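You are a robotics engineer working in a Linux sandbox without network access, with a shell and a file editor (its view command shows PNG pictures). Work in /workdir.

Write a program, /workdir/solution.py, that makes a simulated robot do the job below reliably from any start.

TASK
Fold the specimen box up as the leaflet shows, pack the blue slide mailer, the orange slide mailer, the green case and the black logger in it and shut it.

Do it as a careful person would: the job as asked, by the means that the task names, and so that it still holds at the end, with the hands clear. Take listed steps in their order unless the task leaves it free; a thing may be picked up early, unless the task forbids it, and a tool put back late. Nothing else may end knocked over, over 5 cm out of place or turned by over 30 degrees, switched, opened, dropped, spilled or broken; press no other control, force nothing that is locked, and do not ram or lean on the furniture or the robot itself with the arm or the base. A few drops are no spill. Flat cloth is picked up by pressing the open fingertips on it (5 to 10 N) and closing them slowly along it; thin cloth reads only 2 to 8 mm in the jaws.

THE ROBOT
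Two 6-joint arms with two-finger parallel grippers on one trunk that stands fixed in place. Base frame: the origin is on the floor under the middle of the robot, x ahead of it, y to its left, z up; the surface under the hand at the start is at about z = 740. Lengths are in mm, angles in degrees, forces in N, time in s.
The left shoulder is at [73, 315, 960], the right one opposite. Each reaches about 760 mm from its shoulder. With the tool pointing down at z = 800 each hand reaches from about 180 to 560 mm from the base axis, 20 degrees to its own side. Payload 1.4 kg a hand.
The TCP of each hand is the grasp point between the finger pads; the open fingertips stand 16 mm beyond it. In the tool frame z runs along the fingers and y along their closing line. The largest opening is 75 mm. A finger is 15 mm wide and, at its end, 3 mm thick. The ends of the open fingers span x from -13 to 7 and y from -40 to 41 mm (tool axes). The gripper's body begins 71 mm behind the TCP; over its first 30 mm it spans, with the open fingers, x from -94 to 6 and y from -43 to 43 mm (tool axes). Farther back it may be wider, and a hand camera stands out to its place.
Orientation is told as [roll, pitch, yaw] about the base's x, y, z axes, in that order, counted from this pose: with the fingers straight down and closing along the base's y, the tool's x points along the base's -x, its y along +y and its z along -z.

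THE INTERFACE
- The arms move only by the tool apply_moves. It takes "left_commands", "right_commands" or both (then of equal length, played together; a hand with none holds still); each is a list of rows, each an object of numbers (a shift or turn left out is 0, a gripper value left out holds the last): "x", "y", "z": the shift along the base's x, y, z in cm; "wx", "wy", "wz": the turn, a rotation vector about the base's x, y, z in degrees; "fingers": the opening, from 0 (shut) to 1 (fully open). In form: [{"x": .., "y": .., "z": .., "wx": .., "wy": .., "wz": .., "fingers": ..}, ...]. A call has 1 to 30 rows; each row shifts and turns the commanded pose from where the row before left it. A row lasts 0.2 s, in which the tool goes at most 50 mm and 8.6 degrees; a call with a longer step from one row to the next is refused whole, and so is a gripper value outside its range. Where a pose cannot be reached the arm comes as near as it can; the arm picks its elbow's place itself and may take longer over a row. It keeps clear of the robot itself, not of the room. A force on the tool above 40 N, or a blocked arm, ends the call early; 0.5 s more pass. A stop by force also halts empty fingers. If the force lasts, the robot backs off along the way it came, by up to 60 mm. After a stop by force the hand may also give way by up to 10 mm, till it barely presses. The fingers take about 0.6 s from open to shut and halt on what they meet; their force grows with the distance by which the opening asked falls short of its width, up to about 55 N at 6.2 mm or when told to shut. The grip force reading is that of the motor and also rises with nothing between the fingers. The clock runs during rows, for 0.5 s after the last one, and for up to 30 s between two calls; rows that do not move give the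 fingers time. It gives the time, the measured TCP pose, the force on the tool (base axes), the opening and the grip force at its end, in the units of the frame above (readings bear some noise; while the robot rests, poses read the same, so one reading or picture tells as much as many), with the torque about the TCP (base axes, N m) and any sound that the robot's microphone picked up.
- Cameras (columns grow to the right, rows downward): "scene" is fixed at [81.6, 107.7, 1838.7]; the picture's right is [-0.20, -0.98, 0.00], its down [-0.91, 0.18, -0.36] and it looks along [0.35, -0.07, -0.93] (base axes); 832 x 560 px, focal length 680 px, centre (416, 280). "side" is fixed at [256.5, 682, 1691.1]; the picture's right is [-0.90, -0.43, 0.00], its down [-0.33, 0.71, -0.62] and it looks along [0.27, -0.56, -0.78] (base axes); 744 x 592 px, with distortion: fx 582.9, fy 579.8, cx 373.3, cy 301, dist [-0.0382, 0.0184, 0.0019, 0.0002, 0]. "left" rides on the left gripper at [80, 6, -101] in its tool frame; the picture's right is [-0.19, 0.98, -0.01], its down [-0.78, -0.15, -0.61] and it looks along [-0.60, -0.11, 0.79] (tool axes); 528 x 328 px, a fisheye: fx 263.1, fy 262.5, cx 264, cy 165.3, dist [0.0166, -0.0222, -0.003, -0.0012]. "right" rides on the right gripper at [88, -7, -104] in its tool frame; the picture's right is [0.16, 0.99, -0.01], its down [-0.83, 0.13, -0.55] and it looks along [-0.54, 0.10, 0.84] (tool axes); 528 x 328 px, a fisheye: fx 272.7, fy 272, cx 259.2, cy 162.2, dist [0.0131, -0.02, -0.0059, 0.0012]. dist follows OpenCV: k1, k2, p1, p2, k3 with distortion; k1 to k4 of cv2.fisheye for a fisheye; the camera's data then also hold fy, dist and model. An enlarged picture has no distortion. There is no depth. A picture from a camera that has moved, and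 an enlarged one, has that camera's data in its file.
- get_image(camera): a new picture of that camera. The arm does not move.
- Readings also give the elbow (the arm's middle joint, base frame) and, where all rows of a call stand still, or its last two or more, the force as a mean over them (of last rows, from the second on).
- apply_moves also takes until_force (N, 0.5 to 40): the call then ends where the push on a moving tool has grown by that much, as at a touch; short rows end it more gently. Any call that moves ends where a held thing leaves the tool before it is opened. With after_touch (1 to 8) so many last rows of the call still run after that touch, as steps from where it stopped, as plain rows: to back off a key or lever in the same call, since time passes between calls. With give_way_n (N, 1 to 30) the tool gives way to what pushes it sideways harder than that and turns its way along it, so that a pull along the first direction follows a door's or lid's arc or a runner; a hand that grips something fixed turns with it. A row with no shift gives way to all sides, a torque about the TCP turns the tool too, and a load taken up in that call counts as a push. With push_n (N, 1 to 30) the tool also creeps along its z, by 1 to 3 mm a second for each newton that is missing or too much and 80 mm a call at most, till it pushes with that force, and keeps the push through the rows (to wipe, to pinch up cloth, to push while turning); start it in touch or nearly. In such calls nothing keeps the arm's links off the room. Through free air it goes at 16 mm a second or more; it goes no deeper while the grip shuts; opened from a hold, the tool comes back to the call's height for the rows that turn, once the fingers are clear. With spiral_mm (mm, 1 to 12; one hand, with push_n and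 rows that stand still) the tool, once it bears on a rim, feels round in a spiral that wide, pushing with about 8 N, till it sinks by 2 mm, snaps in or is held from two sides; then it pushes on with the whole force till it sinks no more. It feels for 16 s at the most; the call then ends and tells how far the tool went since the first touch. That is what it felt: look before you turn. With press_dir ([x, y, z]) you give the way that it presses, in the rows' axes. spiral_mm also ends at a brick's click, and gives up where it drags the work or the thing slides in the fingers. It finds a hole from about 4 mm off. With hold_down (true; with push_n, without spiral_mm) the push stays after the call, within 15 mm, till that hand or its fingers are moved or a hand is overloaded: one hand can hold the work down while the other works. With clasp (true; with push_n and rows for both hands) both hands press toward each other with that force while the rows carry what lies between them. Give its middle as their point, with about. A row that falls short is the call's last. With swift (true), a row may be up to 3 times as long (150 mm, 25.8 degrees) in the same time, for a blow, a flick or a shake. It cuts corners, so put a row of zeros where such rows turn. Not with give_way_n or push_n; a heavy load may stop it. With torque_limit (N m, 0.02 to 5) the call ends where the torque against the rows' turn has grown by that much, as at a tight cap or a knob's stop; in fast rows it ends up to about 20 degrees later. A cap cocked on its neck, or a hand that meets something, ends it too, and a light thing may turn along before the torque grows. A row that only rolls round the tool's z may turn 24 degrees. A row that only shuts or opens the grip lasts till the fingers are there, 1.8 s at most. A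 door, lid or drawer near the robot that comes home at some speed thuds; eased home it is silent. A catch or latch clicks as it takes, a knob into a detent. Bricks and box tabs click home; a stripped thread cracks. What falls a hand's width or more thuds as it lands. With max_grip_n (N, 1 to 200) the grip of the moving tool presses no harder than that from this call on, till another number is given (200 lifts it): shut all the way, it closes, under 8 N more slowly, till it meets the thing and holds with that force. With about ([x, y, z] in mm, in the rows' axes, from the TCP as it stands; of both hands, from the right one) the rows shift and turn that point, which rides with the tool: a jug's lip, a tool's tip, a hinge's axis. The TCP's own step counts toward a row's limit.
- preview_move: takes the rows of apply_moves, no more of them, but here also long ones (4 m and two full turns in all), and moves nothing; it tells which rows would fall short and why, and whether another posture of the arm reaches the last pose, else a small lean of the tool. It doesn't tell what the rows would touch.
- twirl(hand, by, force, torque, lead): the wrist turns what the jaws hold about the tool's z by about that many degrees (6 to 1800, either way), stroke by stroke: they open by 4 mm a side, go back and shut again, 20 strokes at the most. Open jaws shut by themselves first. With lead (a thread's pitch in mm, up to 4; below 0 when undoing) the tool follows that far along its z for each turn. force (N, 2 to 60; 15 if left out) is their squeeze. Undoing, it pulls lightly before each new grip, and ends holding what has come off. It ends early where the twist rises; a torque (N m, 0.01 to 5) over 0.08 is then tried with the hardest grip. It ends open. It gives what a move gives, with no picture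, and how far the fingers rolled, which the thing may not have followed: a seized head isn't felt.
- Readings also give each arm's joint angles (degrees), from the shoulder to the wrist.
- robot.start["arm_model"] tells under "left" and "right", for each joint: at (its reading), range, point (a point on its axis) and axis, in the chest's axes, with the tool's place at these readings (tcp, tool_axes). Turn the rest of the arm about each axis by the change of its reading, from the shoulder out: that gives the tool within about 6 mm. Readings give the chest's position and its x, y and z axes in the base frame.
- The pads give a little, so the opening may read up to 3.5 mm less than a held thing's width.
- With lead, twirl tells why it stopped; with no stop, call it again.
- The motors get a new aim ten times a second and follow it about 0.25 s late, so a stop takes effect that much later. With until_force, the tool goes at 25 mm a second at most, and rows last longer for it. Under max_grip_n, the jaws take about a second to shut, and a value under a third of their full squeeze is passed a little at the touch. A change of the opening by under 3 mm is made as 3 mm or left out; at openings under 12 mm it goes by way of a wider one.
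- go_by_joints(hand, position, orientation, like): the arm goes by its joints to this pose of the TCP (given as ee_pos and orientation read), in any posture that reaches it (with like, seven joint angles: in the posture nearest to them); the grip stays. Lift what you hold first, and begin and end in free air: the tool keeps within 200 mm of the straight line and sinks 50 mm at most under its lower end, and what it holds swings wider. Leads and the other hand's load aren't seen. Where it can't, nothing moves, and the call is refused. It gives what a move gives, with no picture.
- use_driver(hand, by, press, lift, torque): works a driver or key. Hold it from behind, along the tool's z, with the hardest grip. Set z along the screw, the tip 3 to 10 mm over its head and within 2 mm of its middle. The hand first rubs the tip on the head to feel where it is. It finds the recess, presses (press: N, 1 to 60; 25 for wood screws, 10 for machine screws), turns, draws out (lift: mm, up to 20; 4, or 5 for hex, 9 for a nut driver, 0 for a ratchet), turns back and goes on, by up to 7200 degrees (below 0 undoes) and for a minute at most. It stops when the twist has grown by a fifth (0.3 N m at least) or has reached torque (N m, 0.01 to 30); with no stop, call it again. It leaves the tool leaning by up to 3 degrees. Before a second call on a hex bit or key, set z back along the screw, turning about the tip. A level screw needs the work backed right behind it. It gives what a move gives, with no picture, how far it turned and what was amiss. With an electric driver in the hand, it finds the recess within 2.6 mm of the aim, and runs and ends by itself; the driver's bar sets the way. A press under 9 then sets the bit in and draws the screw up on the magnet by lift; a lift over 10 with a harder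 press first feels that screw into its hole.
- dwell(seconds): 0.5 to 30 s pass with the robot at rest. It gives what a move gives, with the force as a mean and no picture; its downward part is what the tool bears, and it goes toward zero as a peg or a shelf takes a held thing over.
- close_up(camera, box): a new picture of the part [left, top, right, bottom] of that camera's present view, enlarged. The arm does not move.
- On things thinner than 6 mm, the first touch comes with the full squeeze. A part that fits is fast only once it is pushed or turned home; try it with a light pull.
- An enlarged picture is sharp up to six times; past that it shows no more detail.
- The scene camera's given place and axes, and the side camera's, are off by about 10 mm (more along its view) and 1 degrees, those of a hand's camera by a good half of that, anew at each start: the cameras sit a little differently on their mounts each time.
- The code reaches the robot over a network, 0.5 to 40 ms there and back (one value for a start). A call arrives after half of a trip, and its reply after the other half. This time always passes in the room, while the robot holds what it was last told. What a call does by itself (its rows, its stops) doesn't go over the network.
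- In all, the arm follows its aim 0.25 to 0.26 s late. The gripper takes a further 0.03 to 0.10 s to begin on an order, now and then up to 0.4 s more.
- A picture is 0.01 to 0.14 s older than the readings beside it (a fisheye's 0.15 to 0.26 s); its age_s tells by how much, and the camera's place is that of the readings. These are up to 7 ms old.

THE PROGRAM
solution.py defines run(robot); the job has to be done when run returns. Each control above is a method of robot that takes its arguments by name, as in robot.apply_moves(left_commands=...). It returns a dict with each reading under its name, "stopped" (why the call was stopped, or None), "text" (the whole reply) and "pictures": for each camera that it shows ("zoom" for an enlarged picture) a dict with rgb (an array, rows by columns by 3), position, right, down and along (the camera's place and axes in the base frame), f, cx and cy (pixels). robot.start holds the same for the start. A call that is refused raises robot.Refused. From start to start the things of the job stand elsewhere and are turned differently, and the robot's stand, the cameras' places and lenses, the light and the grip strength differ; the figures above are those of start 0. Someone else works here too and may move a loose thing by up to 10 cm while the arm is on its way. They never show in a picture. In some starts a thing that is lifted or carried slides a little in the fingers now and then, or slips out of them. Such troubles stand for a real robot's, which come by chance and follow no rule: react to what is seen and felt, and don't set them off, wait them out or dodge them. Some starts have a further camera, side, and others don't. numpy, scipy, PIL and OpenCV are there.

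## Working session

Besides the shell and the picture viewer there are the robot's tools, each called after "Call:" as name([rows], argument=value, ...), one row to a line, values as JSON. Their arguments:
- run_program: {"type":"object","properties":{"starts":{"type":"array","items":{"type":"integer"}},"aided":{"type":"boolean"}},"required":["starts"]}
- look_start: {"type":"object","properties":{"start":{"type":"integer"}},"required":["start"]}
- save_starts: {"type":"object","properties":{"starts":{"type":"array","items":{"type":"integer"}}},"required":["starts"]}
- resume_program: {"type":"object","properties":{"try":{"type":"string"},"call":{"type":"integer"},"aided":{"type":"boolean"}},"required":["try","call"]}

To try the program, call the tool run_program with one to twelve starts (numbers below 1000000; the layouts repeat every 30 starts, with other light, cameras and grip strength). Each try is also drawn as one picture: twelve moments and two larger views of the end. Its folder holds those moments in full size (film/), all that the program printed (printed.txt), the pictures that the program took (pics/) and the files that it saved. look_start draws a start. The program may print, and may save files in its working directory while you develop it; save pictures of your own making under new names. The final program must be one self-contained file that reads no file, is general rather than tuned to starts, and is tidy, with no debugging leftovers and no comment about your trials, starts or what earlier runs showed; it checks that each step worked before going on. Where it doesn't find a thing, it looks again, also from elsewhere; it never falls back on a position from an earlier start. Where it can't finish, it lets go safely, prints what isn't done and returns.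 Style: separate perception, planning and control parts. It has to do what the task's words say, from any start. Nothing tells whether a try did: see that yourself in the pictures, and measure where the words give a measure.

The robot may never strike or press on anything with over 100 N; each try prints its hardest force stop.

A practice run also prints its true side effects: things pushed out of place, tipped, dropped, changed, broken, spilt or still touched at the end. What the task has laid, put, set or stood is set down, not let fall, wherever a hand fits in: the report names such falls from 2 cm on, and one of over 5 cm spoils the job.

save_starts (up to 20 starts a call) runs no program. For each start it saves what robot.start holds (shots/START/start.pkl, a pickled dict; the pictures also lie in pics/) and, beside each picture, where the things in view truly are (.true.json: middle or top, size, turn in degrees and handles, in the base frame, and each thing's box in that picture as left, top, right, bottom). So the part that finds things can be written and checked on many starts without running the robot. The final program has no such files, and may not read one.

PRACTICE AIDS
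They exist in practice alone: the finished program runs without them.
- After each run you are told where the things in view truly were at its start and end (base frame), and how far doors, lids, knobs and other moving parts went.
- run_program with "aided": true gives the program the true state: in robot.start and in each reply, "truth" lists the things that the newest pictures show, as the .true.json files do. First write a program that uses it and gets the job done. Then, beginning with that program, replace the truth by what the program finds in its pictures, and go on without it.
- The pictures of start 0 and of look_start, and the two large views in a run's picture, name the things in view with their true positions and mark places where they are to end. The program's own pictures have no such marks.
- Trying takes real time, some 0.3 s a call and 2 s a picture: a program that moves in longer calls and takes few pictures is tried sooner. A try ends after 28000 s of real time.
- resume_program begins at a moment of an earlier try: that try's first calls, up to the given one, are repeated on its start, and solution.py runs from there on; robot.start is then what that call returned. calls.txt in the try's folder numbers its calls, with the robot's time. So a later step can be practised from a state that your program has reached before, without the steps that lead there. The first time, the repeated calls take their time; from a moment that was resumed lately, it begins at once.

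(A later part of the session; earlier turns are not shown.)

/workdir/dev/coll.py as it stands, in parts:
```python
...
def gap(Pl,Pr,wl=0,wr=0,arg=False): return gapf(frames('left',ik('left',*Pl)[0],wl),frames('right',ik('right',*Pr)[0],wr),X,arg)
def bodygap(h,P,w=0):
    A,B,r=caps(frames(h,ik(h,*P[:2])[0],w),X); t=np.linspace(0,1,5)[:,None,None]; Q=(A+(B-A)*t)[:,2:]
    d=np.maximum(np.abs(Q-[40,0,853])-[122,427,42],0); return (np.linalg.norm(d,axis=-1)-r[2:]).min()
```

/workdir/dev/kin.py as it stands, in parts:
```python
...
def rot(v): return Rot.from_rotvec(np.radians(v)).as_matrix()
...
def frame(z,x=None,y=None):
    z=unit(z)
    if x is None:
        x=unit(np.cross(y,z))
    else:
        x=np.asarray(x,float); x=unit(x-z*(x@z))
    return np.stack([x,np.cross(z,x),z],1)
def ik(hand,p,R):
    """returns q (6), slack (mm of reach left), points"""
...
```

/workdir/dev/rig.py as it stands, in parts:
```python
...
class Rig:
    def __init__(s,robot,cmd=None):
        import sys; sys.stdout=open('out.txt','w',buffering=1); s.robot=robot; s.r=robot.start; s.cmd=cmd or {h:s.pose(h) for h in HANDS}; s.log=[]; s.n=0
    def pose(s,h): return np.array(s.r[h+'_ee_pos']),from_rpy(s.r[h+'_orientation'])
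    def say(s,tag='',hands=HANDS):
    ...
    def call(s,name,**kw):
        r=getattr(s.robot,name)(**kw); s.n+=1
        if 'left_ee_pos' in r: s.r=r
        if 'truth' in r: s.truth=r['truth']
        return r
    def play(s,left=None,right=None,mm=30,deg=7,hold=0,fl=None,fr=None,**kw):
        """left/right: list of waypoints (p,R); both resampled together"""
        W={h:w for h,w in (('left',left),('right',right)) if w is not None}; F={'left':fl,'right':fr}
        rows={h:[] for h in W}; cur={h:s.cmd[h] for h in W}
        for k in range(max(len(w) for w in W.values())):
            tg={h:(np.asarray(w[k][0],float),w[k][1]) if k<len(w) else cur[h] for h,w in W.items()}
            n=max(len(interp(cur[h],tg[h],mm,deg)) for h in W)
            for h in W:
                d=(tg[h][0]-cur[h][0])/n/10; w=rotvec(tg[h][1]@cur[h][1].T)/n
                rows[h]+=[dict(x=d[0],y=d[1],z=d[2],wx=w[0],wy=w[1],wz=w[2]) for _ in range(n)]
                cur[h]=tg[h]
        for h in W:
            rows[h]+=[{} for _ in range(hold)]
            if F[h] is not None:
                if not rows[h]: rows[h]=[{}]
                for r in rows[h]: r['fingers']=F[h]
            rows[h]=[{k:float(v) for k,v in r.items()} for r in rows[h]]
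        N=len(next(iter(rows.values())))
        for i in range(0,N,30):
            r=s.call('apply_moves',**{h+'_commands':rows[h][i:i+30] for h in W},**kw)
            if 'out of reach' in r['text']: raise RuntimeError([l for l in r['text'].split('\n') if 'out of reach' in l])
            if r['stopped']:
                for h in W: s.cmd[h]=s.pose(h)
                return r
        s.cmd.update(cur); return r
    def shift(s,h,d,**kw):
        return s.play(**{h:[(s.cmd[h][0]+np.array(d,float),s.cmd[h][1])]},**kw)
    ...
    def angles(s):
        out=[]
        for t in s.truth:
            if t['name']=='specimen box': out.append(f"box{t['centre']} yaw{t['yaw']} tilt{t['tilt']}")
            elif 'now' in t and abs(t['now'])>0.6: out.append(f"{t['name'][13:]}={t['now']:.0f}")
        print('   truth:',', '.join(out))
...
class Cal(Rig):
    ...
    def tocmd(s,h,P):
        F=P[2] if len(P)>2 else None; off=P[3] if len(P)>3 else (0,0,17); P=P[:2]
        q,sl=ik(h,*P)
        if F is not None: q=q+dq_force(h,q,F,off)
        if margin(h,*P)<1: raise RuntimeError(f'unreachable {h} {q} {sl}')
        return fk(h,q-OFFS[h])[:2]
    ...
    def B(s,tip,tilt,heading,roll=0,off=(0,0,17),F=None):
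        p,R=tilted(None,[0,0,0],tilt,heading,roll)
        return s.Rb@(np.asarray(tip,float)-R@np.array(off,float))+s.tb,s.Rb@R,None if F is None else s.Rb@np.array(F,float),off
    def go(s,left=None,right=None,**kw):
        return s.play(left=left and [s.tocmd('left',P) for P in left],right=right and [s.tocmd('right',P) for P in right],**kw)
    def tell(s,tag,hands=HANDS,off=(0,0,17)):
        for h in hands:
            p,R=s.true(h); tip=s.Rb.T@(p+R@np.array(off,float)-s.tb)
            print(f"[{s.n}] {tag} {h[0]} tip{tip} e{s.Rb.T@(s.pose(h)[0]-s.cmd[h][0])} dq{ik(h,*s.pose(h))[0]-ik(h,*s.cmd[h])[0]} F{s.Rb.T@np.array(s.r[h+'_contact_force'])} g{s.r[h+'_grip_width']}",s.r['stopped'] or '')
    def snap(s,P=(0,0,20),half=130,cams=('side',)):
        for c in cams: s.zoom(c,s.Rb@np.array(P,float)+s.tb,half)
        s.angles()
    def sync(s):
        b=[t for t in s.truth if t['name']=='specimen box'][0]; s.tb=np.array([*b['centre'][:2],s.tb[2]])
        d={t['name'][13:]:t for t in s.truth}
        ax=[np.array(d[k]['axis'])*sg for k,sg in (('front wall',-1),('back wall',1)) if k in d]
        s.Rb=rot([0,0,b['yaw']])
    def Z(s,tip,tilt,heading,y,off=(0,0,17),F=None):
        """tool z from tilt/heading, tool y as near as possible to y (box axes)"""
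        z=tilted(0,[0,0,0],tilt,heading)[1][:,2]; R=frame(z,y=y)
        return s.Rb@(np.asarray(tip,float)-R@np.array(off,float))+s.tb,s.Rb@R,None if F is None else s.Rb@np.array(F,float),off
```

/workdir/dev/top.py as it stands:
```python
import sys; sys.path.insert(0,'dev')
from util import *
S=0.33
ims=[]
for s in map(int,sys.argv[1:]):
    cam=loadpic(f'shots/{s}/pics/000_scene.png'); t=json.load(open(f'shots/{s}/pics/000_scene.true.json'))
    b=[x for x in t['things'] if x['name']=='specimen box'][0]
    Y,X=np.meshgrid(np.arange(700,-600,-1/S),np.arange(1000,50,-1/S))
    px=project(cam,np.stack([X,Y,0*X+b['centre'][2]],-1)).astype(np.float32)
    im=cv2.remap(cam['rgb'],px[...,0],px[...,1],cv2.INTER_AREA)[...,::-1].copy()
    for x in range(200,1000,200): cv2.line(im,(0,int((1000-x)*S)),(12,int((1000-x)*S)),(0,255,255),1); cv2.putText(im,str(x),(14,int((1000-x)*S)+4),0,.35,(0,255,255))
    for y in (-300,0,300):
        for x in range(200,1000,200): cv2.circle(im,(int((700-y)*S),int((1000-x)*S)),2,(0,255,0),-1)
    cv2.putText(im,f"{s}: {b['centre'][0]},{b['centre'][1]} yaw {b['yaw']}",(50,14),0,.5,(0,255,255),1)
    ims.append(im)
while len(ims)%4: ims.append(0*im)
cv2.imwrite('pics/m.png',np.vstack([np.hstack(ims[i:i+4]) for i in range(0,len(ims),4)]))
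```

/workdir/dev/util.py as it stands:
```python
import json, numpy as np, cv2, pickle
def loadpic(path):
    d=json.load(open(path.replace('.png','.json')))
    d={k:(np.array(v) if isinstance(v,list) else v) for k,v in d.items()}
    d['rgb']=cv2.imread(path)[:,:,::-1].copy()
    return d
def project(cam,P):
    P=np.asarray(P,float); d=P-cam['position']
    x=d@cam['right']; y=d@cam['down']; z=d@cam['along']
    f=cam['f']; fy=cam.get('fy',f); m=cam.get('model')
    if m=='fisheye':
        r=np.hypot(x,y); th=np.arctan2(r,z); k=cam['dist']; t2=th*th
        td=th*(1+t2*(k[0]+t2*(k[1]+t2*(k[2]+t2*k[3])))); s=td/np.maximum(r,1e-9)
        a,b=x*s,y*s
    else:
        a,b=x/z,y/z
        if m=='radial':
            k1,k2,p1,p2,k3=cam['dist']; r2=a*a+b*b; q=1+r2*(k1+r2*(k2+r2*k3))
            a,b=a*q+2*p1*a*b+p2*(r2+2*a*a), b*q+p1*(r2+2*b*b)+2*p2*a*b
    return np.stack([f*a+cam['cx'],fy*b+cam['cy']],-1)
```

View /workdir/pics/m1.png

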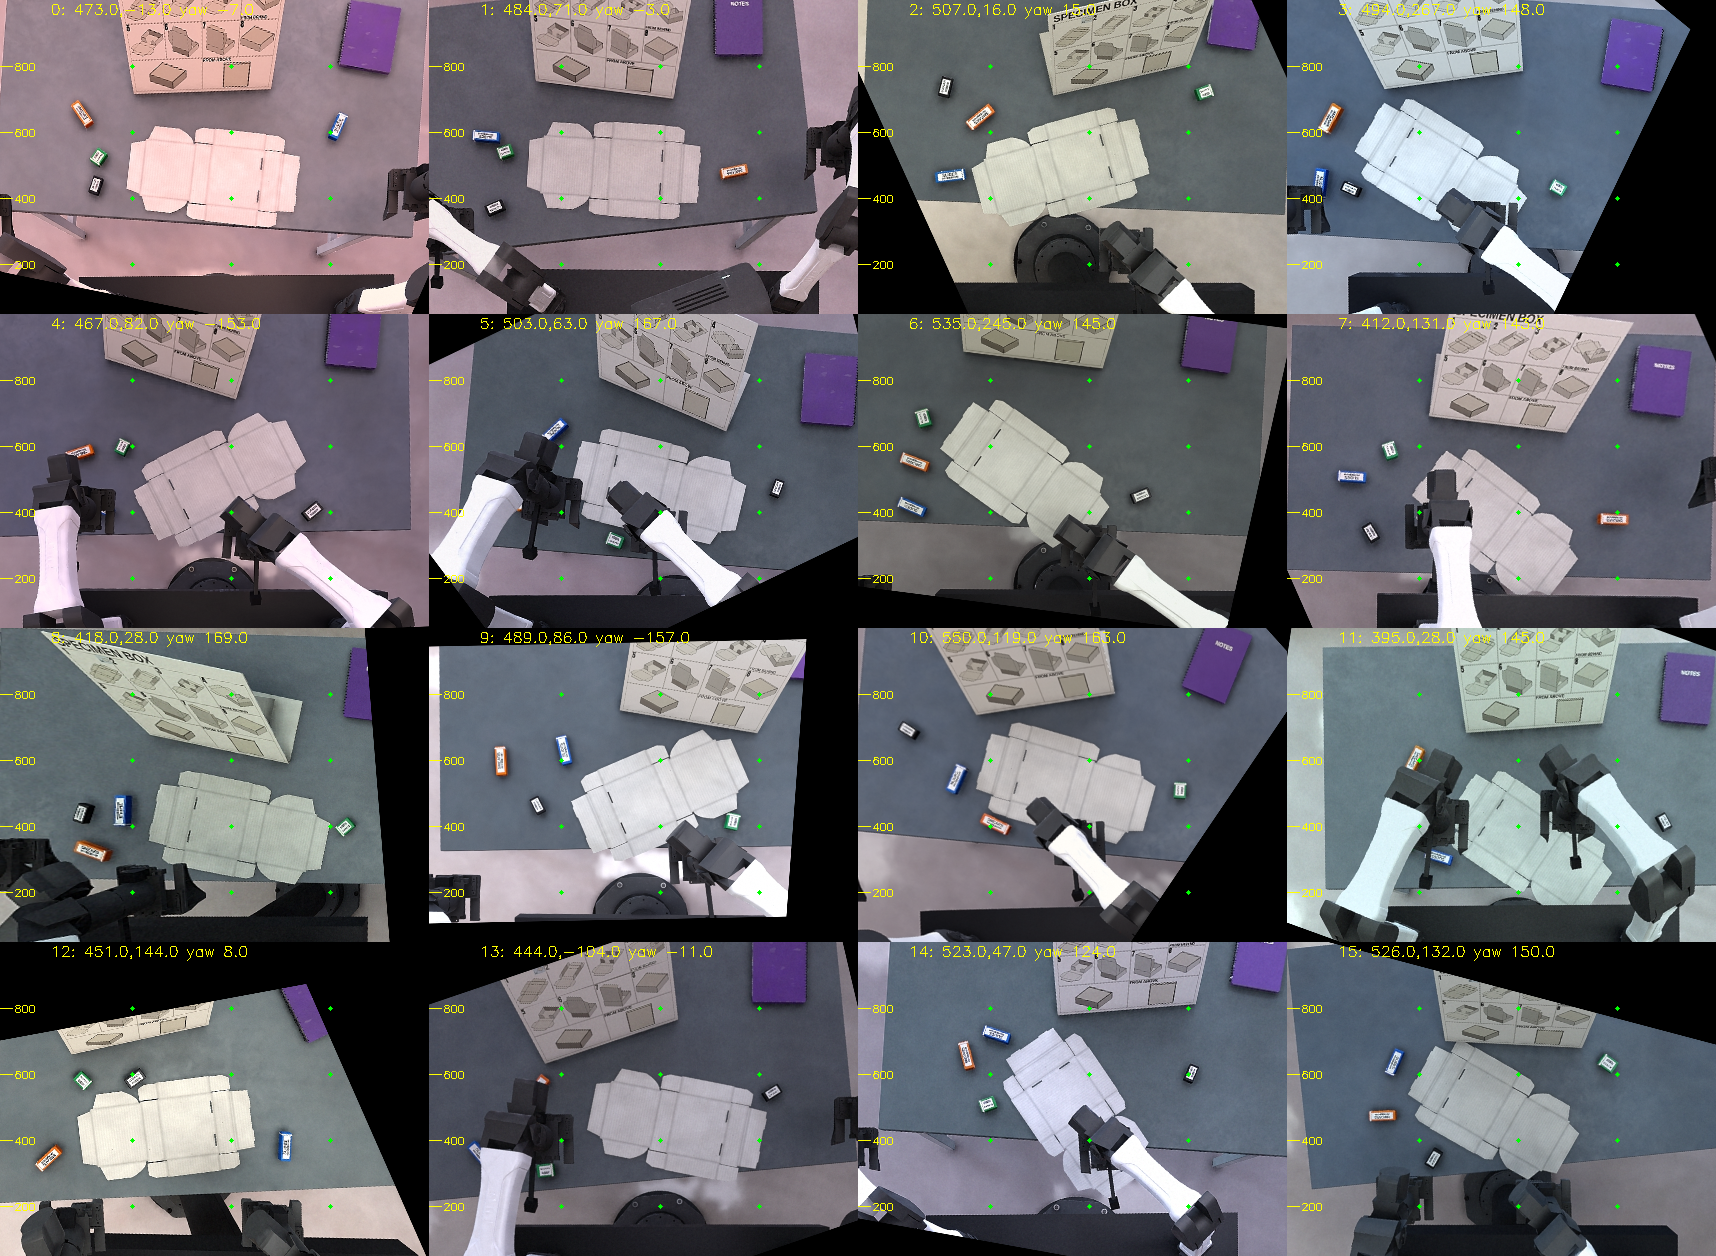

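View /workdir/pics/m.png

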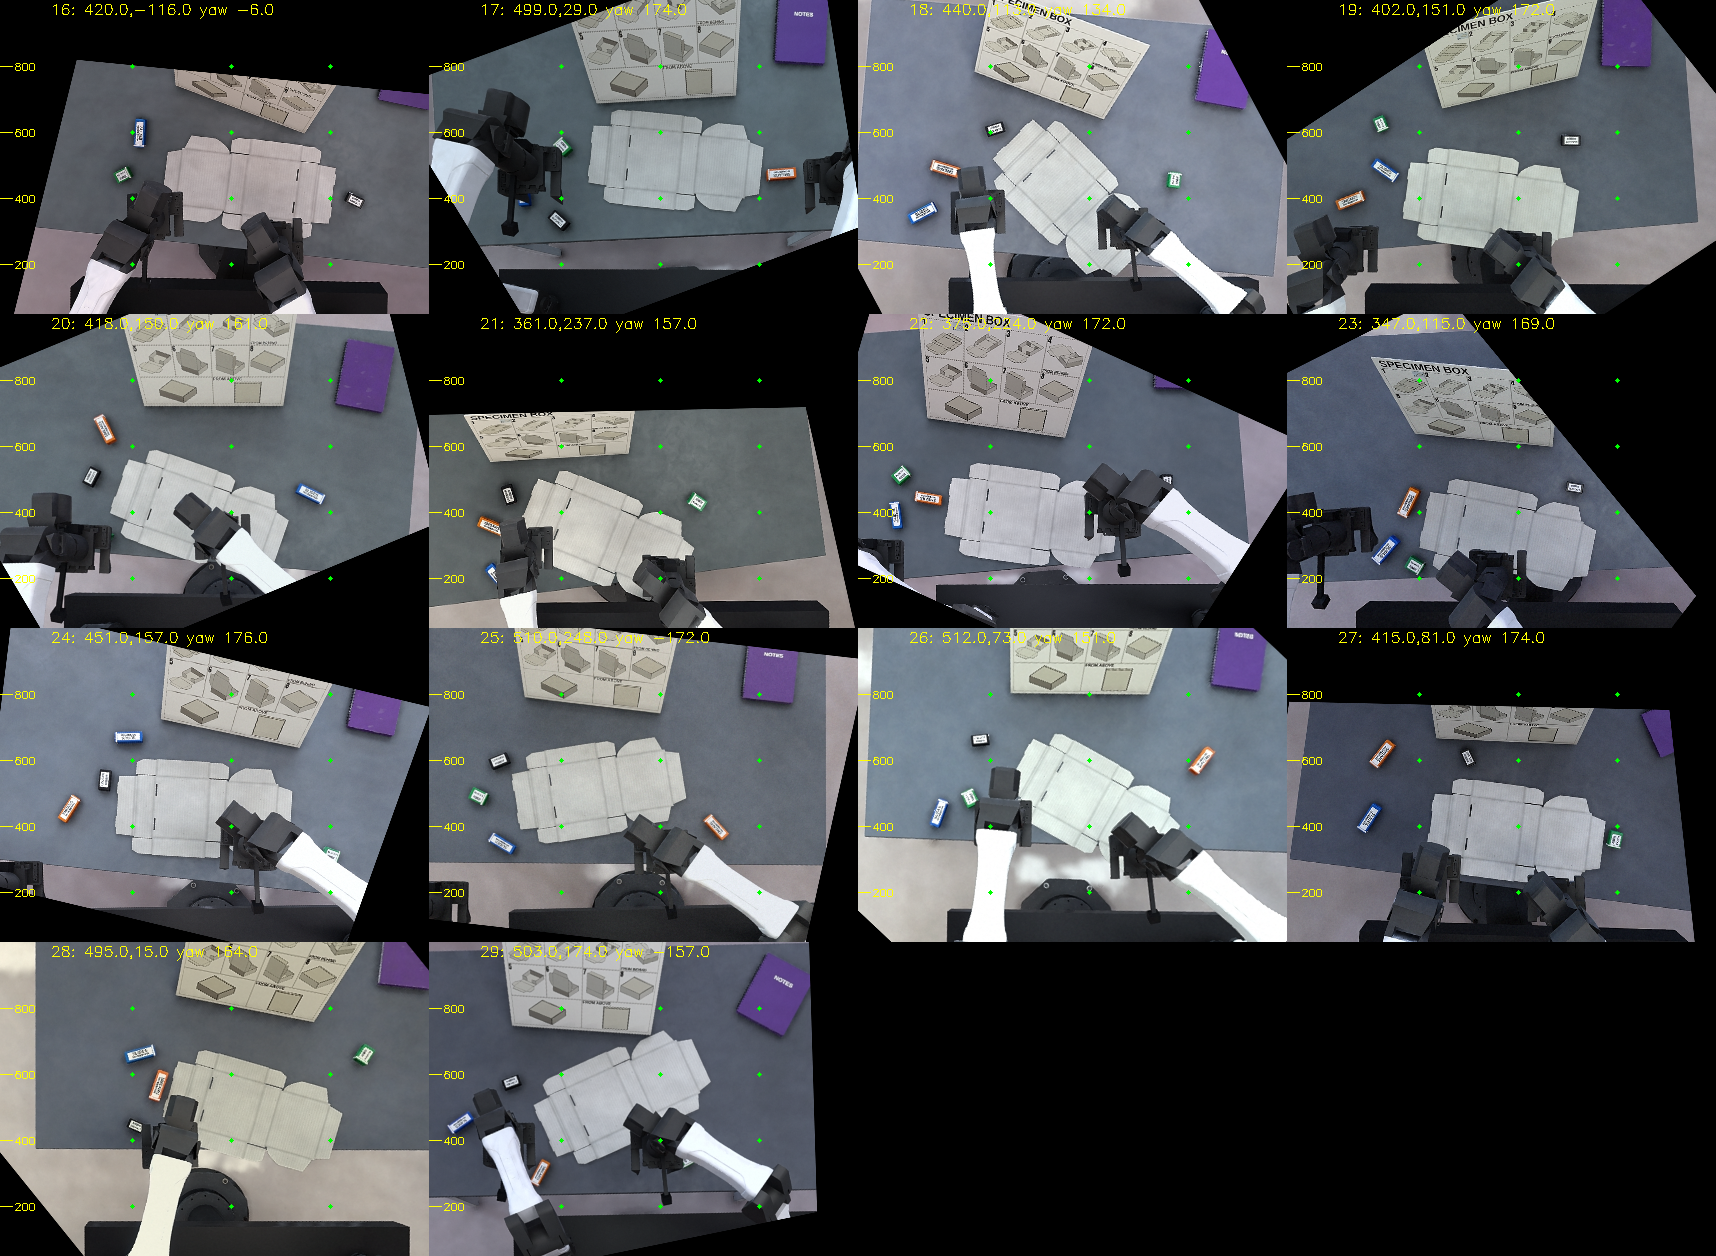

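```bash
cd /workdir
tail -5 runs/016_start0/calls.txt | cut -c1-200; python3 - <<'E'
s=open('/workdir/dev/rig.py').read()
s=s.replace("s.log=[]; s.n=0\n","s.log=[]; s.n=0; s.hist={}; s.truth=robot.start.get('truth')\n")
s=s.replace("        s.cmd.update(cur); return r","        s.cmd.update(cur); s.keep(); return r")
s=s.replace("    def shift(","""    def keep(s):
        s.hist[s.r['clock']]=(dict(s.cmd),getattr(s,'Rb',None),getattr(s,'tb',None)); pickle.dump(s.hist,open('hist.pkl','wb'))
    def restore(s,run):
        import glob; H=pickle.load(open(glob.glob(f'/workdir/runs/{run}_*/hist.pkl')[0],'rb')); s.hist={k:v for k,v in H.items() if k<=s.r['clock']+0.3}
        c,s.Rb,s.tb=s.hist[max(s.hist)]; s.cmd=dict(c)
    def shift(""")
open('/workdir/dev/rig.py','w').write(s)
E
cp solution.py dev/e016.py
cat > solution.py <<'E'
import sys,time; sys.path.insert(0,'/workdir/dev')
from rig import *
from coll import gap,bodygap
from e016 import pin
def run(robot):
    g=Cal(robot); B=g.B; t0=time.time()
    g.tb=np.array([443,-10,741.2]); g.Rb=rot([0,0,-7])
    g.cmd={'left':g.tocmd('left',B([10,65,2],38,-60,F=[0,0,-16])),'right':g.tocmd('right',pin(g,90,r=120,sg=-1))}
    g.sync()
    L=lambda z,F=None: B([30,40,z],35,-75,F=F)
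    g.go(left=[B([3,70,2],38,-60),B([3,70,30],38,-60),L(30),L(0)],hold=1); g.go(left=[L(2,[0,0,-16])],hold=1); g.tell('hold',['left']); g.angles()
    Rr=lambda u,w,F=None: g.Z([u,-30,w],20,60,[-1,0,0],F=F)
    def arc(a,f=4,r=40): t=np.radians(a); return Rr(-91.5-r*np.cos(t)-4*np.sin(t),r*np.sin(t)-2*np.cos(t),[f*np.sin(t),0,f*np.cos(t)])
    g.go(right=[Rr(-135,90),Rr(-135,28)],fr=0)
    for a in (70,90,110,130,150,165):
        g.go(right=[arc(a,2 if a<80 else 4)],mm=12,hold=1); g.tell(f'a{a}',['right']); g.angles()
    for f in (4,8,15):
        g.go(right=[arc(175,f)],mm=12,hold=1); g.tell(f'f{f}',['right']); g.angles()
    g.snap([-60,0,0],110,('side',))
    back=[arc(a,0,44) for a in (160,140,120,100,80)]
    g.go(right=back+[Rr(-125,30)],mm=15,hold=1); g.tell('back',['right']); g.angles()
    g.go(right=[arc(a) for a in (100,120,140,160)]+[arc(175,8)],mm=12,hold=1); g.tell('again',['right']); g.angles()
    g.call('dwell',seconds=30); g.angles()
    g.go(right=back+[Rr(-125,30)],mm=15,hold=1); g.tell('back',['right']); g.angles()
    g.call('dwell',seconds=10); g.angles()
    print(time.time()-t0)
if __name__=='__main__':
    g=Cal.__new__(Cal); g.tb=np.array([449,-7,741.2])
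    for u,w in ((-135,90),(-135,28),(-50,5)):
        P=g.Z([u,-30,w],20,60,[-1,0,0])[:2]; print(ik('right',*P),bodygap('right',P,0),gap(g.B([30,40,0],35,-75)[:2],P,0,0))
E
python3 solution.py
```

```text
36 68.0 s close_up
37 68.1 s close_up
38 78.6 s dwell
39 89.2 s dwell
40 99.7 s dwell
(array([ 51.1,  18.4, 114.9,  26.7,  89.3, -30.4]), np.float64(188.09406508682395)) 87.155685465716 60.15287853333345
(array([ 51.1,  26.6, 120.1,  13.3,  89.3, -30.4]), np.float64(206.6087577842319)) 84.94496554340344 66.95352008117595
(array([ 40.7,  38.5, 106.1,  15.8,  85.8, -40.2]), np.float64(158.73325009910906)) 166.77451532005796 5.886424658674073
```

Call:
resume_program(try="016_start0", call=37, aided=true)

```text
start 0: the program crashed; ended at 85 s after 12 calls; force stops 0; side effects: referral is still touched; referral left side is still touched; picture: runs/017_start0/film.png
truly, at the start (base frame, mm): specimen box middle [473.0, -13.0, 741.0], turned -7.0 degrees; blue slide mailer middle [622.0, -324.0, 748.0], turned -24.0 degrees; specimen box inside top [473.0, -11.0, 743.0], turned -7.0 degrees; orange slide mailer middle [668.0, 454.0, 748.0], turned -146.0 degrees; green case middle [535.0, 404.0, 749.0], turned 144.0 degrees; black logger middle [449.0, 414.0, 748.0], turned -19.0 degrees; specimen box inner wall middle [453.0, -176.0, 741.0], turned to -0.0 degrees (shut 90.0, open 0.0); specimen box wall top middle [456.0, -148.0, 741.0], turned to -0.0 degrees (shut 90.0, open 0.0); specimen box left front ear middle [344.0, -105.0, 741.0], turned to -0.0 degrees (shut 90.0, open 0.0); specimen box front wall middle [460.0, -119.0, 741.0], turned to -0.0 degrees (shut 90.0, open 0.0); specimen box right front ear middle [576.0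, -133.0, 741.0], turned to -0.0 degrees (shut 90.0, open 0.0)
truly, at the end (base frame, mm): specimen box middle [449.0, -7.0, 741.0], turned -7.0 degrees; blue slide mailer middle [622.0, -324.0, 748.0], turned -24.0 degrees; specimen box inside top [449.0, -5.0, 743.0], turned -7.0 degrees; orange slide mailer middle [668.0, 454.0, 748.0], turned -146.0 degrees; green case middle [535.0, 404.0, 749.0], turned 144.0 degrees; black logger middle [449.0, 414.0, 748.0], turned -19.0 degrees; specimen box left side middle [382.0, 2.0, 750.0], turned to 161.0 degrees (shut 90.0, open 0.0); specimen box left front ear middle [362.0, -81.0, 777.0], turned to -77.9 degrees (shut 90.0, open 0.0); specimen box back wall middle [463.0, 100.0, 741.0], turned to 0.0 degrees (shut 90.0, open 0.0); specimen box front wall middle [435.0, -113.0, 741.0], turned to 0.0 degrees (shut 90.0, open 0.0); specimen box right back ear middle [579.0, 84.0, 742.0], turned to 1.2 degrees (shut 90.0, open 0.0); specimen box right side middle [565.0, -22.0, 741.0], turned to 0.1 degrees (shut 90.0, open 0.0); specimen box left back ear middle [384.0, 86.0, 776.0], turned to -77.8 degrees (shut 90.0, open 0.0); specimen box wall top middle [432.0, -142.0, 741.0], turned to -0.0 degrees (shut 90.0, open 0.0); specimen box inner wall middle [428.0, -170.0, 741.0], turned to 0.0 degrees (shut 90.0, open 0.0); specimen box lid middle [476.0, 201.0, 741.0], turned to -0.0 degrees (shut 90.0, open 0.0)
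truly, parts that move: specimen box inner wall turns from 90 (shut) to 0 (open) degrees: -0 at the start, -0 to -0 on the way, 0 at the end; specimen box wall top turns from 90 (shut) to 0 (open) degrees: -0 at the start, -0 to -0 on the way, -0 at the end; specimen box left front ear turns from 90 (shut) to 0 (open) degrees: -0 at the start, -77.9 to -0 on the way, -77.9 at the end; specimen box front wall turns from 90 (shut) to 0 (open) degrees: -0 at the start, -0 to 0.2 on the way, 0 at the end; specimen box right front ear turns from 90 (shut) to 0 (open) degrees: -0 at the start, -0 to -0 on the way, -0 at the end; specimen box back wall turns from 90 (shut) to 0 (open) degrees: -0 at the start, -0 to 1.5 on the way, 0 at the end; specimen box right back ear turns from 90 (shut) to 0 (open) degrees: 0 at the start, 0 to 1.4 on the way, 1.2 at the end; specimen box left back ear turns from 90 (shut) to 0 (open) degrees: 0 at the start, -77.8 to 0 on the way, -77.8 at the end
Traceback (most recent call last):
  File "solution.py", line 19, in run
    g.snap([-60,0,0],110,('side',))
    ~~~~~~^^^^^^^^^^^^^^^^^^^^^^^^^
  File "/workdir/dev/rig.py", line 97, in snap
    for c in cams: s.zoom(c,s.Rb@np.array(P,float)+s.tb,half)
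                   ~~~~~~^^^^^^^^^^^^^^^^^^^^^^^^^^^^^^^^^^^^
  File "/workdir/dev/rig.py", line 60, in zoom
    c=s.cams[cam] if hasattr(s,'cams') else s.robot.start['pictures'][cam]; d=np.asarray(P,float)-c['position']; z=d@c['along']
                                            ~~~~~~~~~~~~~~~~~~~~~~~~~^^^^^
KeyError: 'side'
```

```bash
cd /workdir; ls runs | tail -2; dev/o | cut -c1-220 | head -70
```

```text
016_start0
017_start0
[2] hold l tip[27.4 43.5 1.5] e[ 58.2 -31.2 59.3] F[ 0.3 0.1 17.8] g0 box[449, -7, 741] yaw-7 tilt0, right back ear=1, left side=64
[4] a70 r tip[-102.4 -29.5 41.3] e[-7. -4.1 -2. ] F[-0.5 0.8 -0.2] g0 box[449, -7, 741] yaw-7 tilt0, left side=78, right back ear=1
[5] a90 r tip[-84.7 -29.8 45. ] e[-15.1 -5.5 -5.1] F[-3. -0.1 0.2] g0 box[449, -7, 741] yaw-7 tilt0, left side=99, right back ear=1
[6] a110 r tip[-73.7 -29.7 41.8] e[-13.6 -2. -1.9] F[-2.2 -0.5 0.8] g0 box[449, -7, 741] yaw-7 tilt0, left side=114, right back ear=1
[7] a130 r tip[-62.7 -29.8 34.8] e[-8.2 1.8 3. ] F[-3.8 -1.3 0.8] g0 box[449, -7, 741] yaw-7 tilt0, left side=131, right back ear=1
[8] a150 r tip[-58.7 -30. 30.8] e[-4.8 5.3 14.7] F[-2.8 -0.8 4.7] g0 box[449, -7, 741] yaw-7 tilt0, left side=138, left front ear=-6, right back ear=1, left back ear=-6
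[9] a165 r tip[-56.6 -29.8 27.2] e[ 0.3 8.1 24.2] F[-4. -2. 10.4] g0 box[449, -7, 741] yaw-7 tilt0, left side=143, left front ear=-17, right back ear=1, left back ear=-17
[10] f4 r tip[-55.5 -29.7 24.8] e[ 4.7 9.6 30.6] F[-2.6 -2.7 12. ] g0 box[449, -7, 741] yaw-7 tilt0, left side=146, left front ear=-26, right back ear=1, left back ear=-26
[11] f8 r tip[-53.8 -29.9 20.9] e[14.7 19. 37.2] F[-2. -2.5 14.4] g0 box[449, -7, 741] yaw-7 tilt0, left side=151, left front ear=-43, right back ear=1, left back ear=-43
[12] f15 r tip[-51.3 -30.5 13.6] e[32.4 35.6 46.6] F[-3.4 -0.8 18.7] g0 box[449, -7, 741] yaw-7 tilt0, left side=161, left front ear=-78, right back ear=1, left back ear=-78
```

```bash
cd /workdir; python3 - <<'E'
s=open('/workdir/dev/rig.py').read()
s=s.replace("c=s.cams[cam] if hasattr(s,'cams') else s.robot.start['pictures'][cam];","c=s.robot.start['pictures'].get(cam) or pickle.load(open('/workdir/shots/0/start.pkl','rb'))['pictures'][cam];")
open('/workdir/dev/rig.py','w').write(s)
E
cat runs/017_start0/calls.txt | tail -3; cp solution.py dev/e017.py
cat > solution.py <<'E'
import sys,time; sys.path.insert(0,'/workdir/dev')
from rig import *
def run(robot):
    g=Cal(robot); B=g.B; t0=time.time(); g.restore('017')
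    Rr=lambda u,w,F=None: g.Z([u,-30,w],20,60,[-1,0,0],F=F)
    def arc(a,f=4,r=40): t=np.radians(a); return Rr(-91.5-r*np.cos(t)-4*np.sin(t),r*np.sin(t)-2*np.cos(t),[f*np.sin(t),0,f*np.cos(t)])
    g.snap([-60,0,0],110,('side','scene'))
    back=[arc(a,0,44) for a in (160,140,120,100,80)]
    for b in back+[Rr(-135,30)]: g.go(right=[b],mm=15,hold=1); g.tell('back',['right']); g.angles()
    g.snap([-60,0,0],110,('side',))
    g.go(right=[arc(a) for a in (100,120,140,160)]+[arc(175,15)],mm=12,hold=1); g.tell('again',['right']); g.angles()
    g.call('dwell',seconds=30); g.angles()
    g.go(right=back+[Rr(-135,30)],mm=15,hold=1); g.tell('back',['right']); g.angles()
    g.call('dwell',seconds=10); g.angles()
    print(time.time()-t0)
E
```

```text
47 82.7 s apply_moves
48 83.8 s apply_moves
49 85.2 s apply_moves
```

Call:
resume_program(try="017_start0", call=49, aided=true)

```text
start 0: the program ran to its end; ended at 142 s after 13 calls; force stops 0; side effects: referral is still touched; picture: runs/018_start0/film.png
truly, at the start (base frame, mm): specimen box middle [473.0, -13.0, 741.0], turned -7.0 degrees; blue slide mailer middle [622.0, -324.0, 748.0], turned -24.0 degrees; specimen box inside top [473.0, -11.0, 743.0], turned -7.0 degrees; orange slide mailer middle [668.0, 454.0, 748.0], turned -146.0 degrees; green case middle [535.0, 404.0, 749.0], turned 144.0 degrees; black logger middle [449.0, 414.0, 748.0], turned -19.0 degrees; specimen box inner wall middle [453.0, -176.0, 741.0], turned to -0.0 degrees (shut 90.0, open 0.0); specimen box wall top middle [456.0, -148.0, 741.0], turned to -0.0 degrees (shut 90.0, open 0.0); specimen box left front ear middle [344.0, -105.0, 741.0], turned to -0.0 degrees (shut 90.0, open 0.0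); specimen box front wall middle [460.0, -119.0, 741.0], turned to -0.0 degrees (shut 90.0, open 0.0); specimen box right front ear middle [576.0, -133.0, 741.0], turned to -0.0 degrees (shut 90.0, open 0.0)
truly, at the end (base frame, mm): specimen box middle [449.0, -7.0, 741.0], turned -7.0 degrees; blue slide mailer middle [622.0, -324.0, 748.0], turned -24.0 degrees; specimen box inside top [449.0, -5.0, 743.0], turned -7.0 degrees; orange slide mailer middle [668.0, 454.0, 748.0], turned -146.0 degrees; green case middle [535.0, 404.0, 749.0], turned 144.0 degrees; black logger middle [449.0, 414.0, 748.0], turned -19.0 degrees; specimen box back wall middle [463.0, 99.0, 741.0], turned to 0.0 degrees (shut 90.0, open 0.0); specimen box left side middle [361.0, 4.0, 767.0], turned to 96.5 degrees (shut 90.0, open 0.0); specimen box left front ear middle [328.0, -91.0, 769.0], turned to -45.2 degrees (shut 90.0, open 0.0); specimen box right back ear middle [579.0, 84.0, 742.0], turned to 1.2 degrees (shut 90.0, open 0.0); specimen box right side middle [565.0, -22.0, 741.0], turned to 0.1 degrees (shut 90.0, open 0.0); specimen box left back ear middle [354.0, 104.0, 769.0], turned to -45.2 degrees (shut 90.0, open 0.0); specimen box lid middle [476.0, 201.0, 741.0], turned to -0.0 degrees (shut 90.0, open 0.0); specimen box front wall middle [435.0, -113.0, 741.0], turned to 0.0 degrees (shut 90.0, open 0.0); specimen box wall top middle [432.0, -142.0, 741.0], turned to -0.0 degrees (shut 90.0, open 0.0); specimen box right lid wing middle [582.0, 190.0, 741.0], turned to 0.0 degrees (shut 90.0, open 0.0)
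truly, parts that move: specimen box inner wall turns from 90 (shut) to 0 (open) degrees: -0 at the start, -0 to -0 on the way, 0 at the end; specimen box wall top turns from 90 (shut) to 0 (open) degrees: -0 at the start, -0 to -0 on the way, -0 at the end; specimen box left front ear turns from 90 (shut) to 0 (open) degrees: -0 at the start, -78.9 to -0 on the way, -45.2 at the end; specimen box front wall turns from 90 (shut) to 0 (open) degrees: -0 at the start, -0 to -0 on the way, 0 at the end; specimen box right front ear turns from 90 (shut) to 0 (open) degrees: -0 at the start, -0 to -0 on the way, -0 at the end; specimen box back wall turns from 90 (shut) to 0 (open) degrees: 0 at the start, 0 to 0 on the way, 0 at the end; specimen box left back ear turns from 90 (shut) to 0 (open) degrees: -0.6 at the start, -78.9 to -0.6 on the way, -45.2 at the end; specimen box left side turns from 90 (shut) to 0 (open) degrees: 63.5 at the start, 63.5 to 161.2 on the way, 96.5 at the end
```

```bash
cd /workdir; dev/o | cut -c1-240 | sed 's/right back ear=1//' | head -70; dev/m 018 3 550
```

```text
 truth: box[449, -7, 741] yaw-7 tilt0, left side=161, left front ear=-78, , left back ear=-78
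[3] back r tip[-50.8 -29.1 18.7] e[0.8 0.8 1.7] F[-2.9 -0.1 3.5] g0 box[449, -7, 741] yaw-7 tilt0, left side=158, left front ear=-70, , left back ear=-70
[4] back r tip[-58.8 -28.4 30.2] e[1.7 1.5 0.4] F[-0.3 0.6 0.4] g0 box[449, -7, 741] yaw-7 tilt0, left side=141, left front ear=-38, , left back ear=-38
[5] back r tip[-71.9 -28.9 37. ] e[ 1.3 1. -2.1] F[ 0.2 0.9 -0.7] g0 box[449, -7, 741] yaw-7 tilt0, left side=122, left front ear=-38, , left back ear=-38
[6] back r tip[-88.3 -30.5 40.5] e[-0.1 -0.5 -3.1] F[-0.2 0.4 -1.1] g0 box[449, -7, 741] yaw-7 tilt0, left side=99, left front ear=-38, , left back ear=-38
[7] back r tip[-103.5 -31.8 40.4] e[-0.1 -1.7 -2.4] F[ 0.2 0.9 -1.1] g0 box[449, -7, 741] yaw-7 tilt0, left side=90, left front ear=-38, , left back ear=-38
[8] back r tip[-135.6 -32.2 26.9] e[-0.3 -2.2 -3. ] F[ 0.9 0.4 -0.7] g0 box[449, -7, 741] yaw-7 tilt0, left side=90, left front ear=-38, , left back ear=-38 box[449, -7, 741] yaw-7 tilt0, left side=90, left front ear=-38, ri
[10] again r tip[-47.9 -31.3 14.7] e[35.6 34.8 47.6] F[-3.9 -1.6 18.3] g0 box[449, -7, 741] yaw-7 tilt0, left side=161, left front ear=-79, , left back ear=-79 box[449, -7, 741] yaw-7 tilt0, left side=161, left front ear=-79
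[12] back r tip[-135.4 -32.4 27.6] e[-0.1 -2.4 -2.3] F[0.5 1. 0.2] g0 box[449, -7, 741] yaw-7 tilt0, left side=96, left front ear=-45, , left back ear=-45 box[449, -7, 741] yaw-7 tilt0, left side=96, left front ear=-45, righ
105.75683903694153
```

View /workdir/pics/m.png

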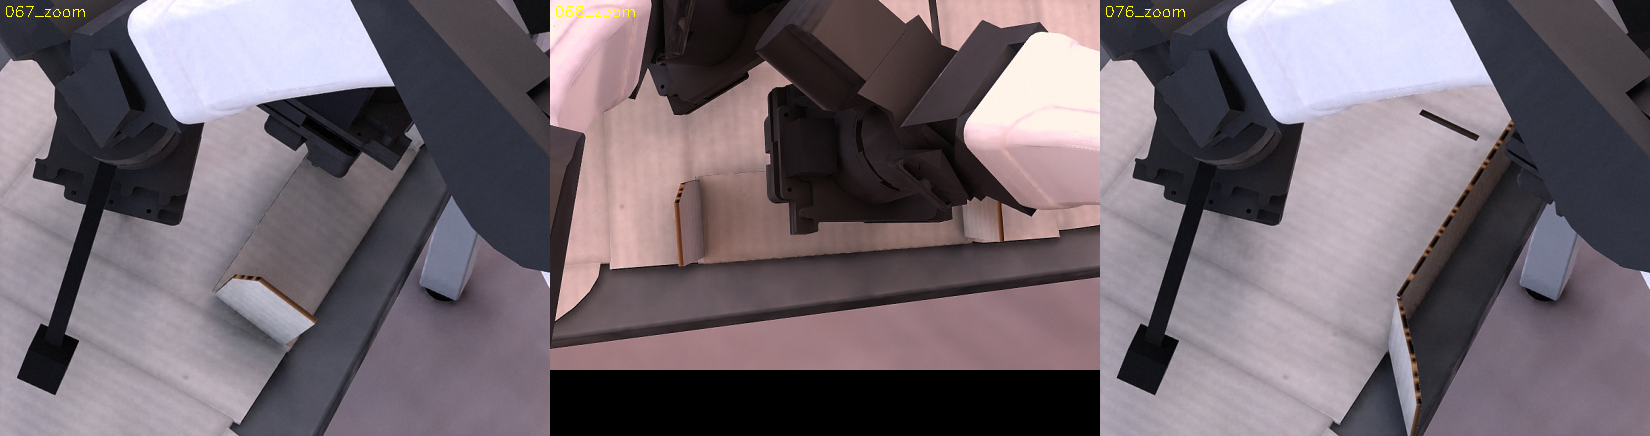

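```bash
cd /workdir
cat > solution.py <<'E'
import sys,time; sys.path.insert(0,'/workdir/dev')
from rig import *
from coll import gap,bodygap
off=(0,37.5,17)
def FAR(g,u,w,F=None,th=4,phi=35):
    t,f=np.radians([th,phi]); y=np.array([np.cos(t),0,-np.sin(t)]); z=np.cos(f)*np.array([-np.sin(t),0,-np.cos(t)])+np.sin(f)*np.array([0,1,0])
    R=frame(z,y=-y); o=np.array([6*np.sign(-R[2,0]),-37.5,17])
    return g.Rb@(np.array([u,-55,w])-R@o)+g.tb,g.Rb@R,None if F is None else g.Rb@np.array(F,float),o
def run(robot):
    g=Cal(robot); B=g.B; t0=time.time(); g.restore('018')
    L=lambda z,F=None: B([45,62,z],35,-60,F=F)
    g.go(left=[B([27,43,2],35,-75),B([27,43,30],35,-75),L(30),L(0)],right=[g.Z([-135,-30,110],20,60,[-1,0,0])],hold=1); g.go(left=[L(2,[0,0,-26])],hold=1); g.tell('hold',['left']); g.angles()
    Rr=lambda *a,**k: FAR(g,*a,**k); o=Rr(0,0)[3]
    for P in (14,11,8):
        g.go(right=[Rr(100,110),Rr(152,60),Rr(152,10)],fr=1)
        g.go(right=[Rr(152,-3,[0,0,-2])],hold=1); g.tell('down',['right'],o)
        g.go(right=[Rr(142,-2,[-3,0,-2])],mm=10,hold=1); g.tell('touch',['right'],o)
        g.go(right=[Rr(142,-2,[-P,0,-1])],mm=15,hold=1); g.tell('load',['right'],o); g.angles()
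        for a in (5,12,25,45):
            t=np.radians(a); T=min(a/12,1)*4; N=P if a<20 else P*.8
            g.go(right=[Rr(91.5+51*np.cos(t),51*np.sin(t)-1.5,[-N*np.cos(t)-T*np.sin(t),0,-N*np.sin(t)+T*np.cos(t)])],mm=12); g.tell(f'a{a}',['right'],o); g.angles()
        ok=[t['now'] for t in g.truth if t['name'].endswith('right side')]
        g.go(right=[Rr(160,50)],hold=1); g.angles()
        if ok and ok[0]>20: break
    print(time.time()-t0)
if __name__=='__main__':
    g=Cal.__new__(Cal); g.tb=np.array([449,-7,741.2])
    for u,w,F in ((100,110,None),(152,60,None),(152,0,None),(142,0,[-14,0,0]),(160,50,None)):
        P=FAR(g,u,w,F); print(ik('right',*P[:2]),gap(g.B([45,62,0],35,-60)[:2],P[:2],0,75))
E
python3 solution.py; tail -1 runs/018_start0/calls.txt
```

```text
(array([ 20.2,  46.4,  66.1,  53.1,  57.5, -57.4]), np.float64(52.84531752311511)) 59.233203021053754
(array([ 17.7,  64.3,  44. ,  58.9,  56.9, -60.4]), np.float64(17.87766583052195)) 62.075932541466315
(array([ 17.7,  68.3,  50.1,  48.8,  56.9, -60.4]), np.float64(25.688603613039277)) 35.70084996480354
(array([ 18.1,  65.2,  56.3,  45.4,  57. , -59.9]), np.float64(35.119636297785235)) 32.394423391013724
(array([ 17.3,  68.2,  38.7,  60.5,  56.9, -60.8]), np.float64(12.19674015009548)) 60.60037767572496
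62 142.2 s dwell
```

```bash
cd /workdir; ls runs | tail -3; head -8 solution.py; tail -2 runs/018_start0/calls.txt
```

```text
016_start0
017_start0
018_start0
import sys,time; sys.path.insert(0,'/workdir/dev')
from rig import *
from coll import gap,bodygap
off=(0,37.5,17)
def FAR(g,u,w,F=None,th=4,phi=35):
    t,f=np.radians([th,phi]); y=np.array([np.cos(t),0,-np.sin(t)]); z=np.cos(f)*np.array([-np.sin(t),0,-np.cos(t)])+np.sin(f)*np.array([0,1,0])
    R=frame(z,y=-y); o=np.array([6*np.sign(-R[2,0]),-37.5,17])
    return g.Rb@(np.array([u,-55,w])-R@o)+g.tb,g.Rb@R,None if F is None else g.Rb@np.array(F,float),o
61 131.7 s apply_moves
62 142.2 s dwell
```

Call:
resume_program(try="018_start0", call=62, aided=true)

```text
start 0: the program ran to its end; ended at 182 s after 29 calls; force stops 0; side effects: referral is still touched; picture: runs/019_start0/film.png
truly, at the start (base frame, mm): specimen box middle [473.0, -13.0, 741.0], turned -7.0 degrees; blue slide mailer middle [622.0, -324.0, 748.0], turned -24.0 degrees; specimen box inside top [473.0, -11.0, 743.0], turned -7.0 degrees; orange slide mailer middle [668.0, 454.0, 748.0], turned -146.0 degrees; green case middle [535.0, 404.0, 749.0], turned 144.0 degrees; black logger middle [449.0, 414.0, 748.0], turned -19.0 degrees; specimen box inner wall middle [453.0, -176.0, 741.0], turned to -0.0 degrees (shut 90.0, open 0.0); specimen box wall top middle [456.0, -148.0, 741.0], turned to -0.0 degrees (shut 90.0, open 0.0); specimen box left front ear middle [344.0, -105.0, 741.0], turned to -0.0 degrees (shut 90.0, open 0.0); specimen box front wall middle [460.0, -119.0, 741.0], turned to -0.0 degrees (shut 90.0, open 0.0); specimen box right front ear middle [576.0, -133.0, 741.0],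 turned to -0.0 degrees (shut 90.0, open 0.0)
truly, at the end (base frame, mm): specimen box middle [427.0, 25.0, 741.0], turned -26.0 degrees; blue slide mailer middle [622.0, -324.0, 748.0], turned -24.0 degrees; specimen box inside top [428.0, 26.0, 743.0], turned -26.0 degrees; orange slide mailer middle [668.0, 454.0, 748.0], turned -146.0 degrees; green case middle [535.0, 404.0, 749.0], turned 144.0 degrees; black logger middle [449.0, 414.0, 748.0], turned -19.0 degrees; specimen box back wall middle [474.0, 121.0, 741.0], turned to 0.0 degrees (shut 90.0, open 0.0); specimen box right back ear middle [579.0, 70.0, 742.0], turned to 1.2 degrees (shut 90.0, open 0.0); specimen box right side middle [532.0, -26.0, 741.0], turned to 0.0 degrees (shut 90.0, open 0.0); specimen box right front ear middle [485.0, -123.0, 741.0], turned to 0.1 degrees (shut 90.0, open 0.0); specimen box left side middle [347.0, 63.0, 767.0], turned to 96.0 degrees (shut 90.0, open 0.0); specimen box lid middle [518.0, 213.0, 741.0], turned to -0.0 degrees (shut 90.0, open 0.0); specimen box left back ear middle [372.0, 161.0, 769.0], turned to -45.2 degrees (shut 90.0, open 0.0); specimen box right lid wing middle [616.0, 169.0, 741.0], turned to 0.0 degrees (shut 90.0, open 0.0); specimen box front wall middle [380.0, -72.0, 741.0], turned to 0.1 degrees (shut 90.0, open 0.0); specimen box left lid wing middle [424.0, 262.0, 741.0], turned to 0.0 degrees (shut 90.0, open 0.0)
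truly, parts that move: specimen box inner wall turns from 90 (shut) to 0 (open) degrees: -0 at the start, -0 to -0 on the way, 0 at the end; specimen box wall top turns from 90 (shut) to 0 (open) degrees: -0 at the start, -0 to -0 on the way, -0 at the end; specimen box left front ear turns from 90 (shut) to 0 (open) degrees: -0 at the start, -78.9 to -0 on the way, -45.2 at the end; specimen box front wall turns from 90 (shut) to 0 (open) degrees: -0 at the start, -0 to 0.1 on the way, 0.1 at the end; specimen box right front ear turns from 90 (shut) to 0 (open) degrees: -0 at the start, -0 to 0.2 on the way, 0.1 at the end; specimen box left side turns from 90 (shut) to 0 (open) degrees: 161 at the start, 90.5 to 161.2 on the way, 96 at the end; specimen box back wall turns from 90 (shut) to 0 (open) degrees: 0 at the start, 0 to 0 on the way, 0 at the end; specimen box right back ear turns from 90 (shut) to 0 (open) degrees: 1.2 at the start, 1.2 to 1.2 on the way, 1.2 at the end
```

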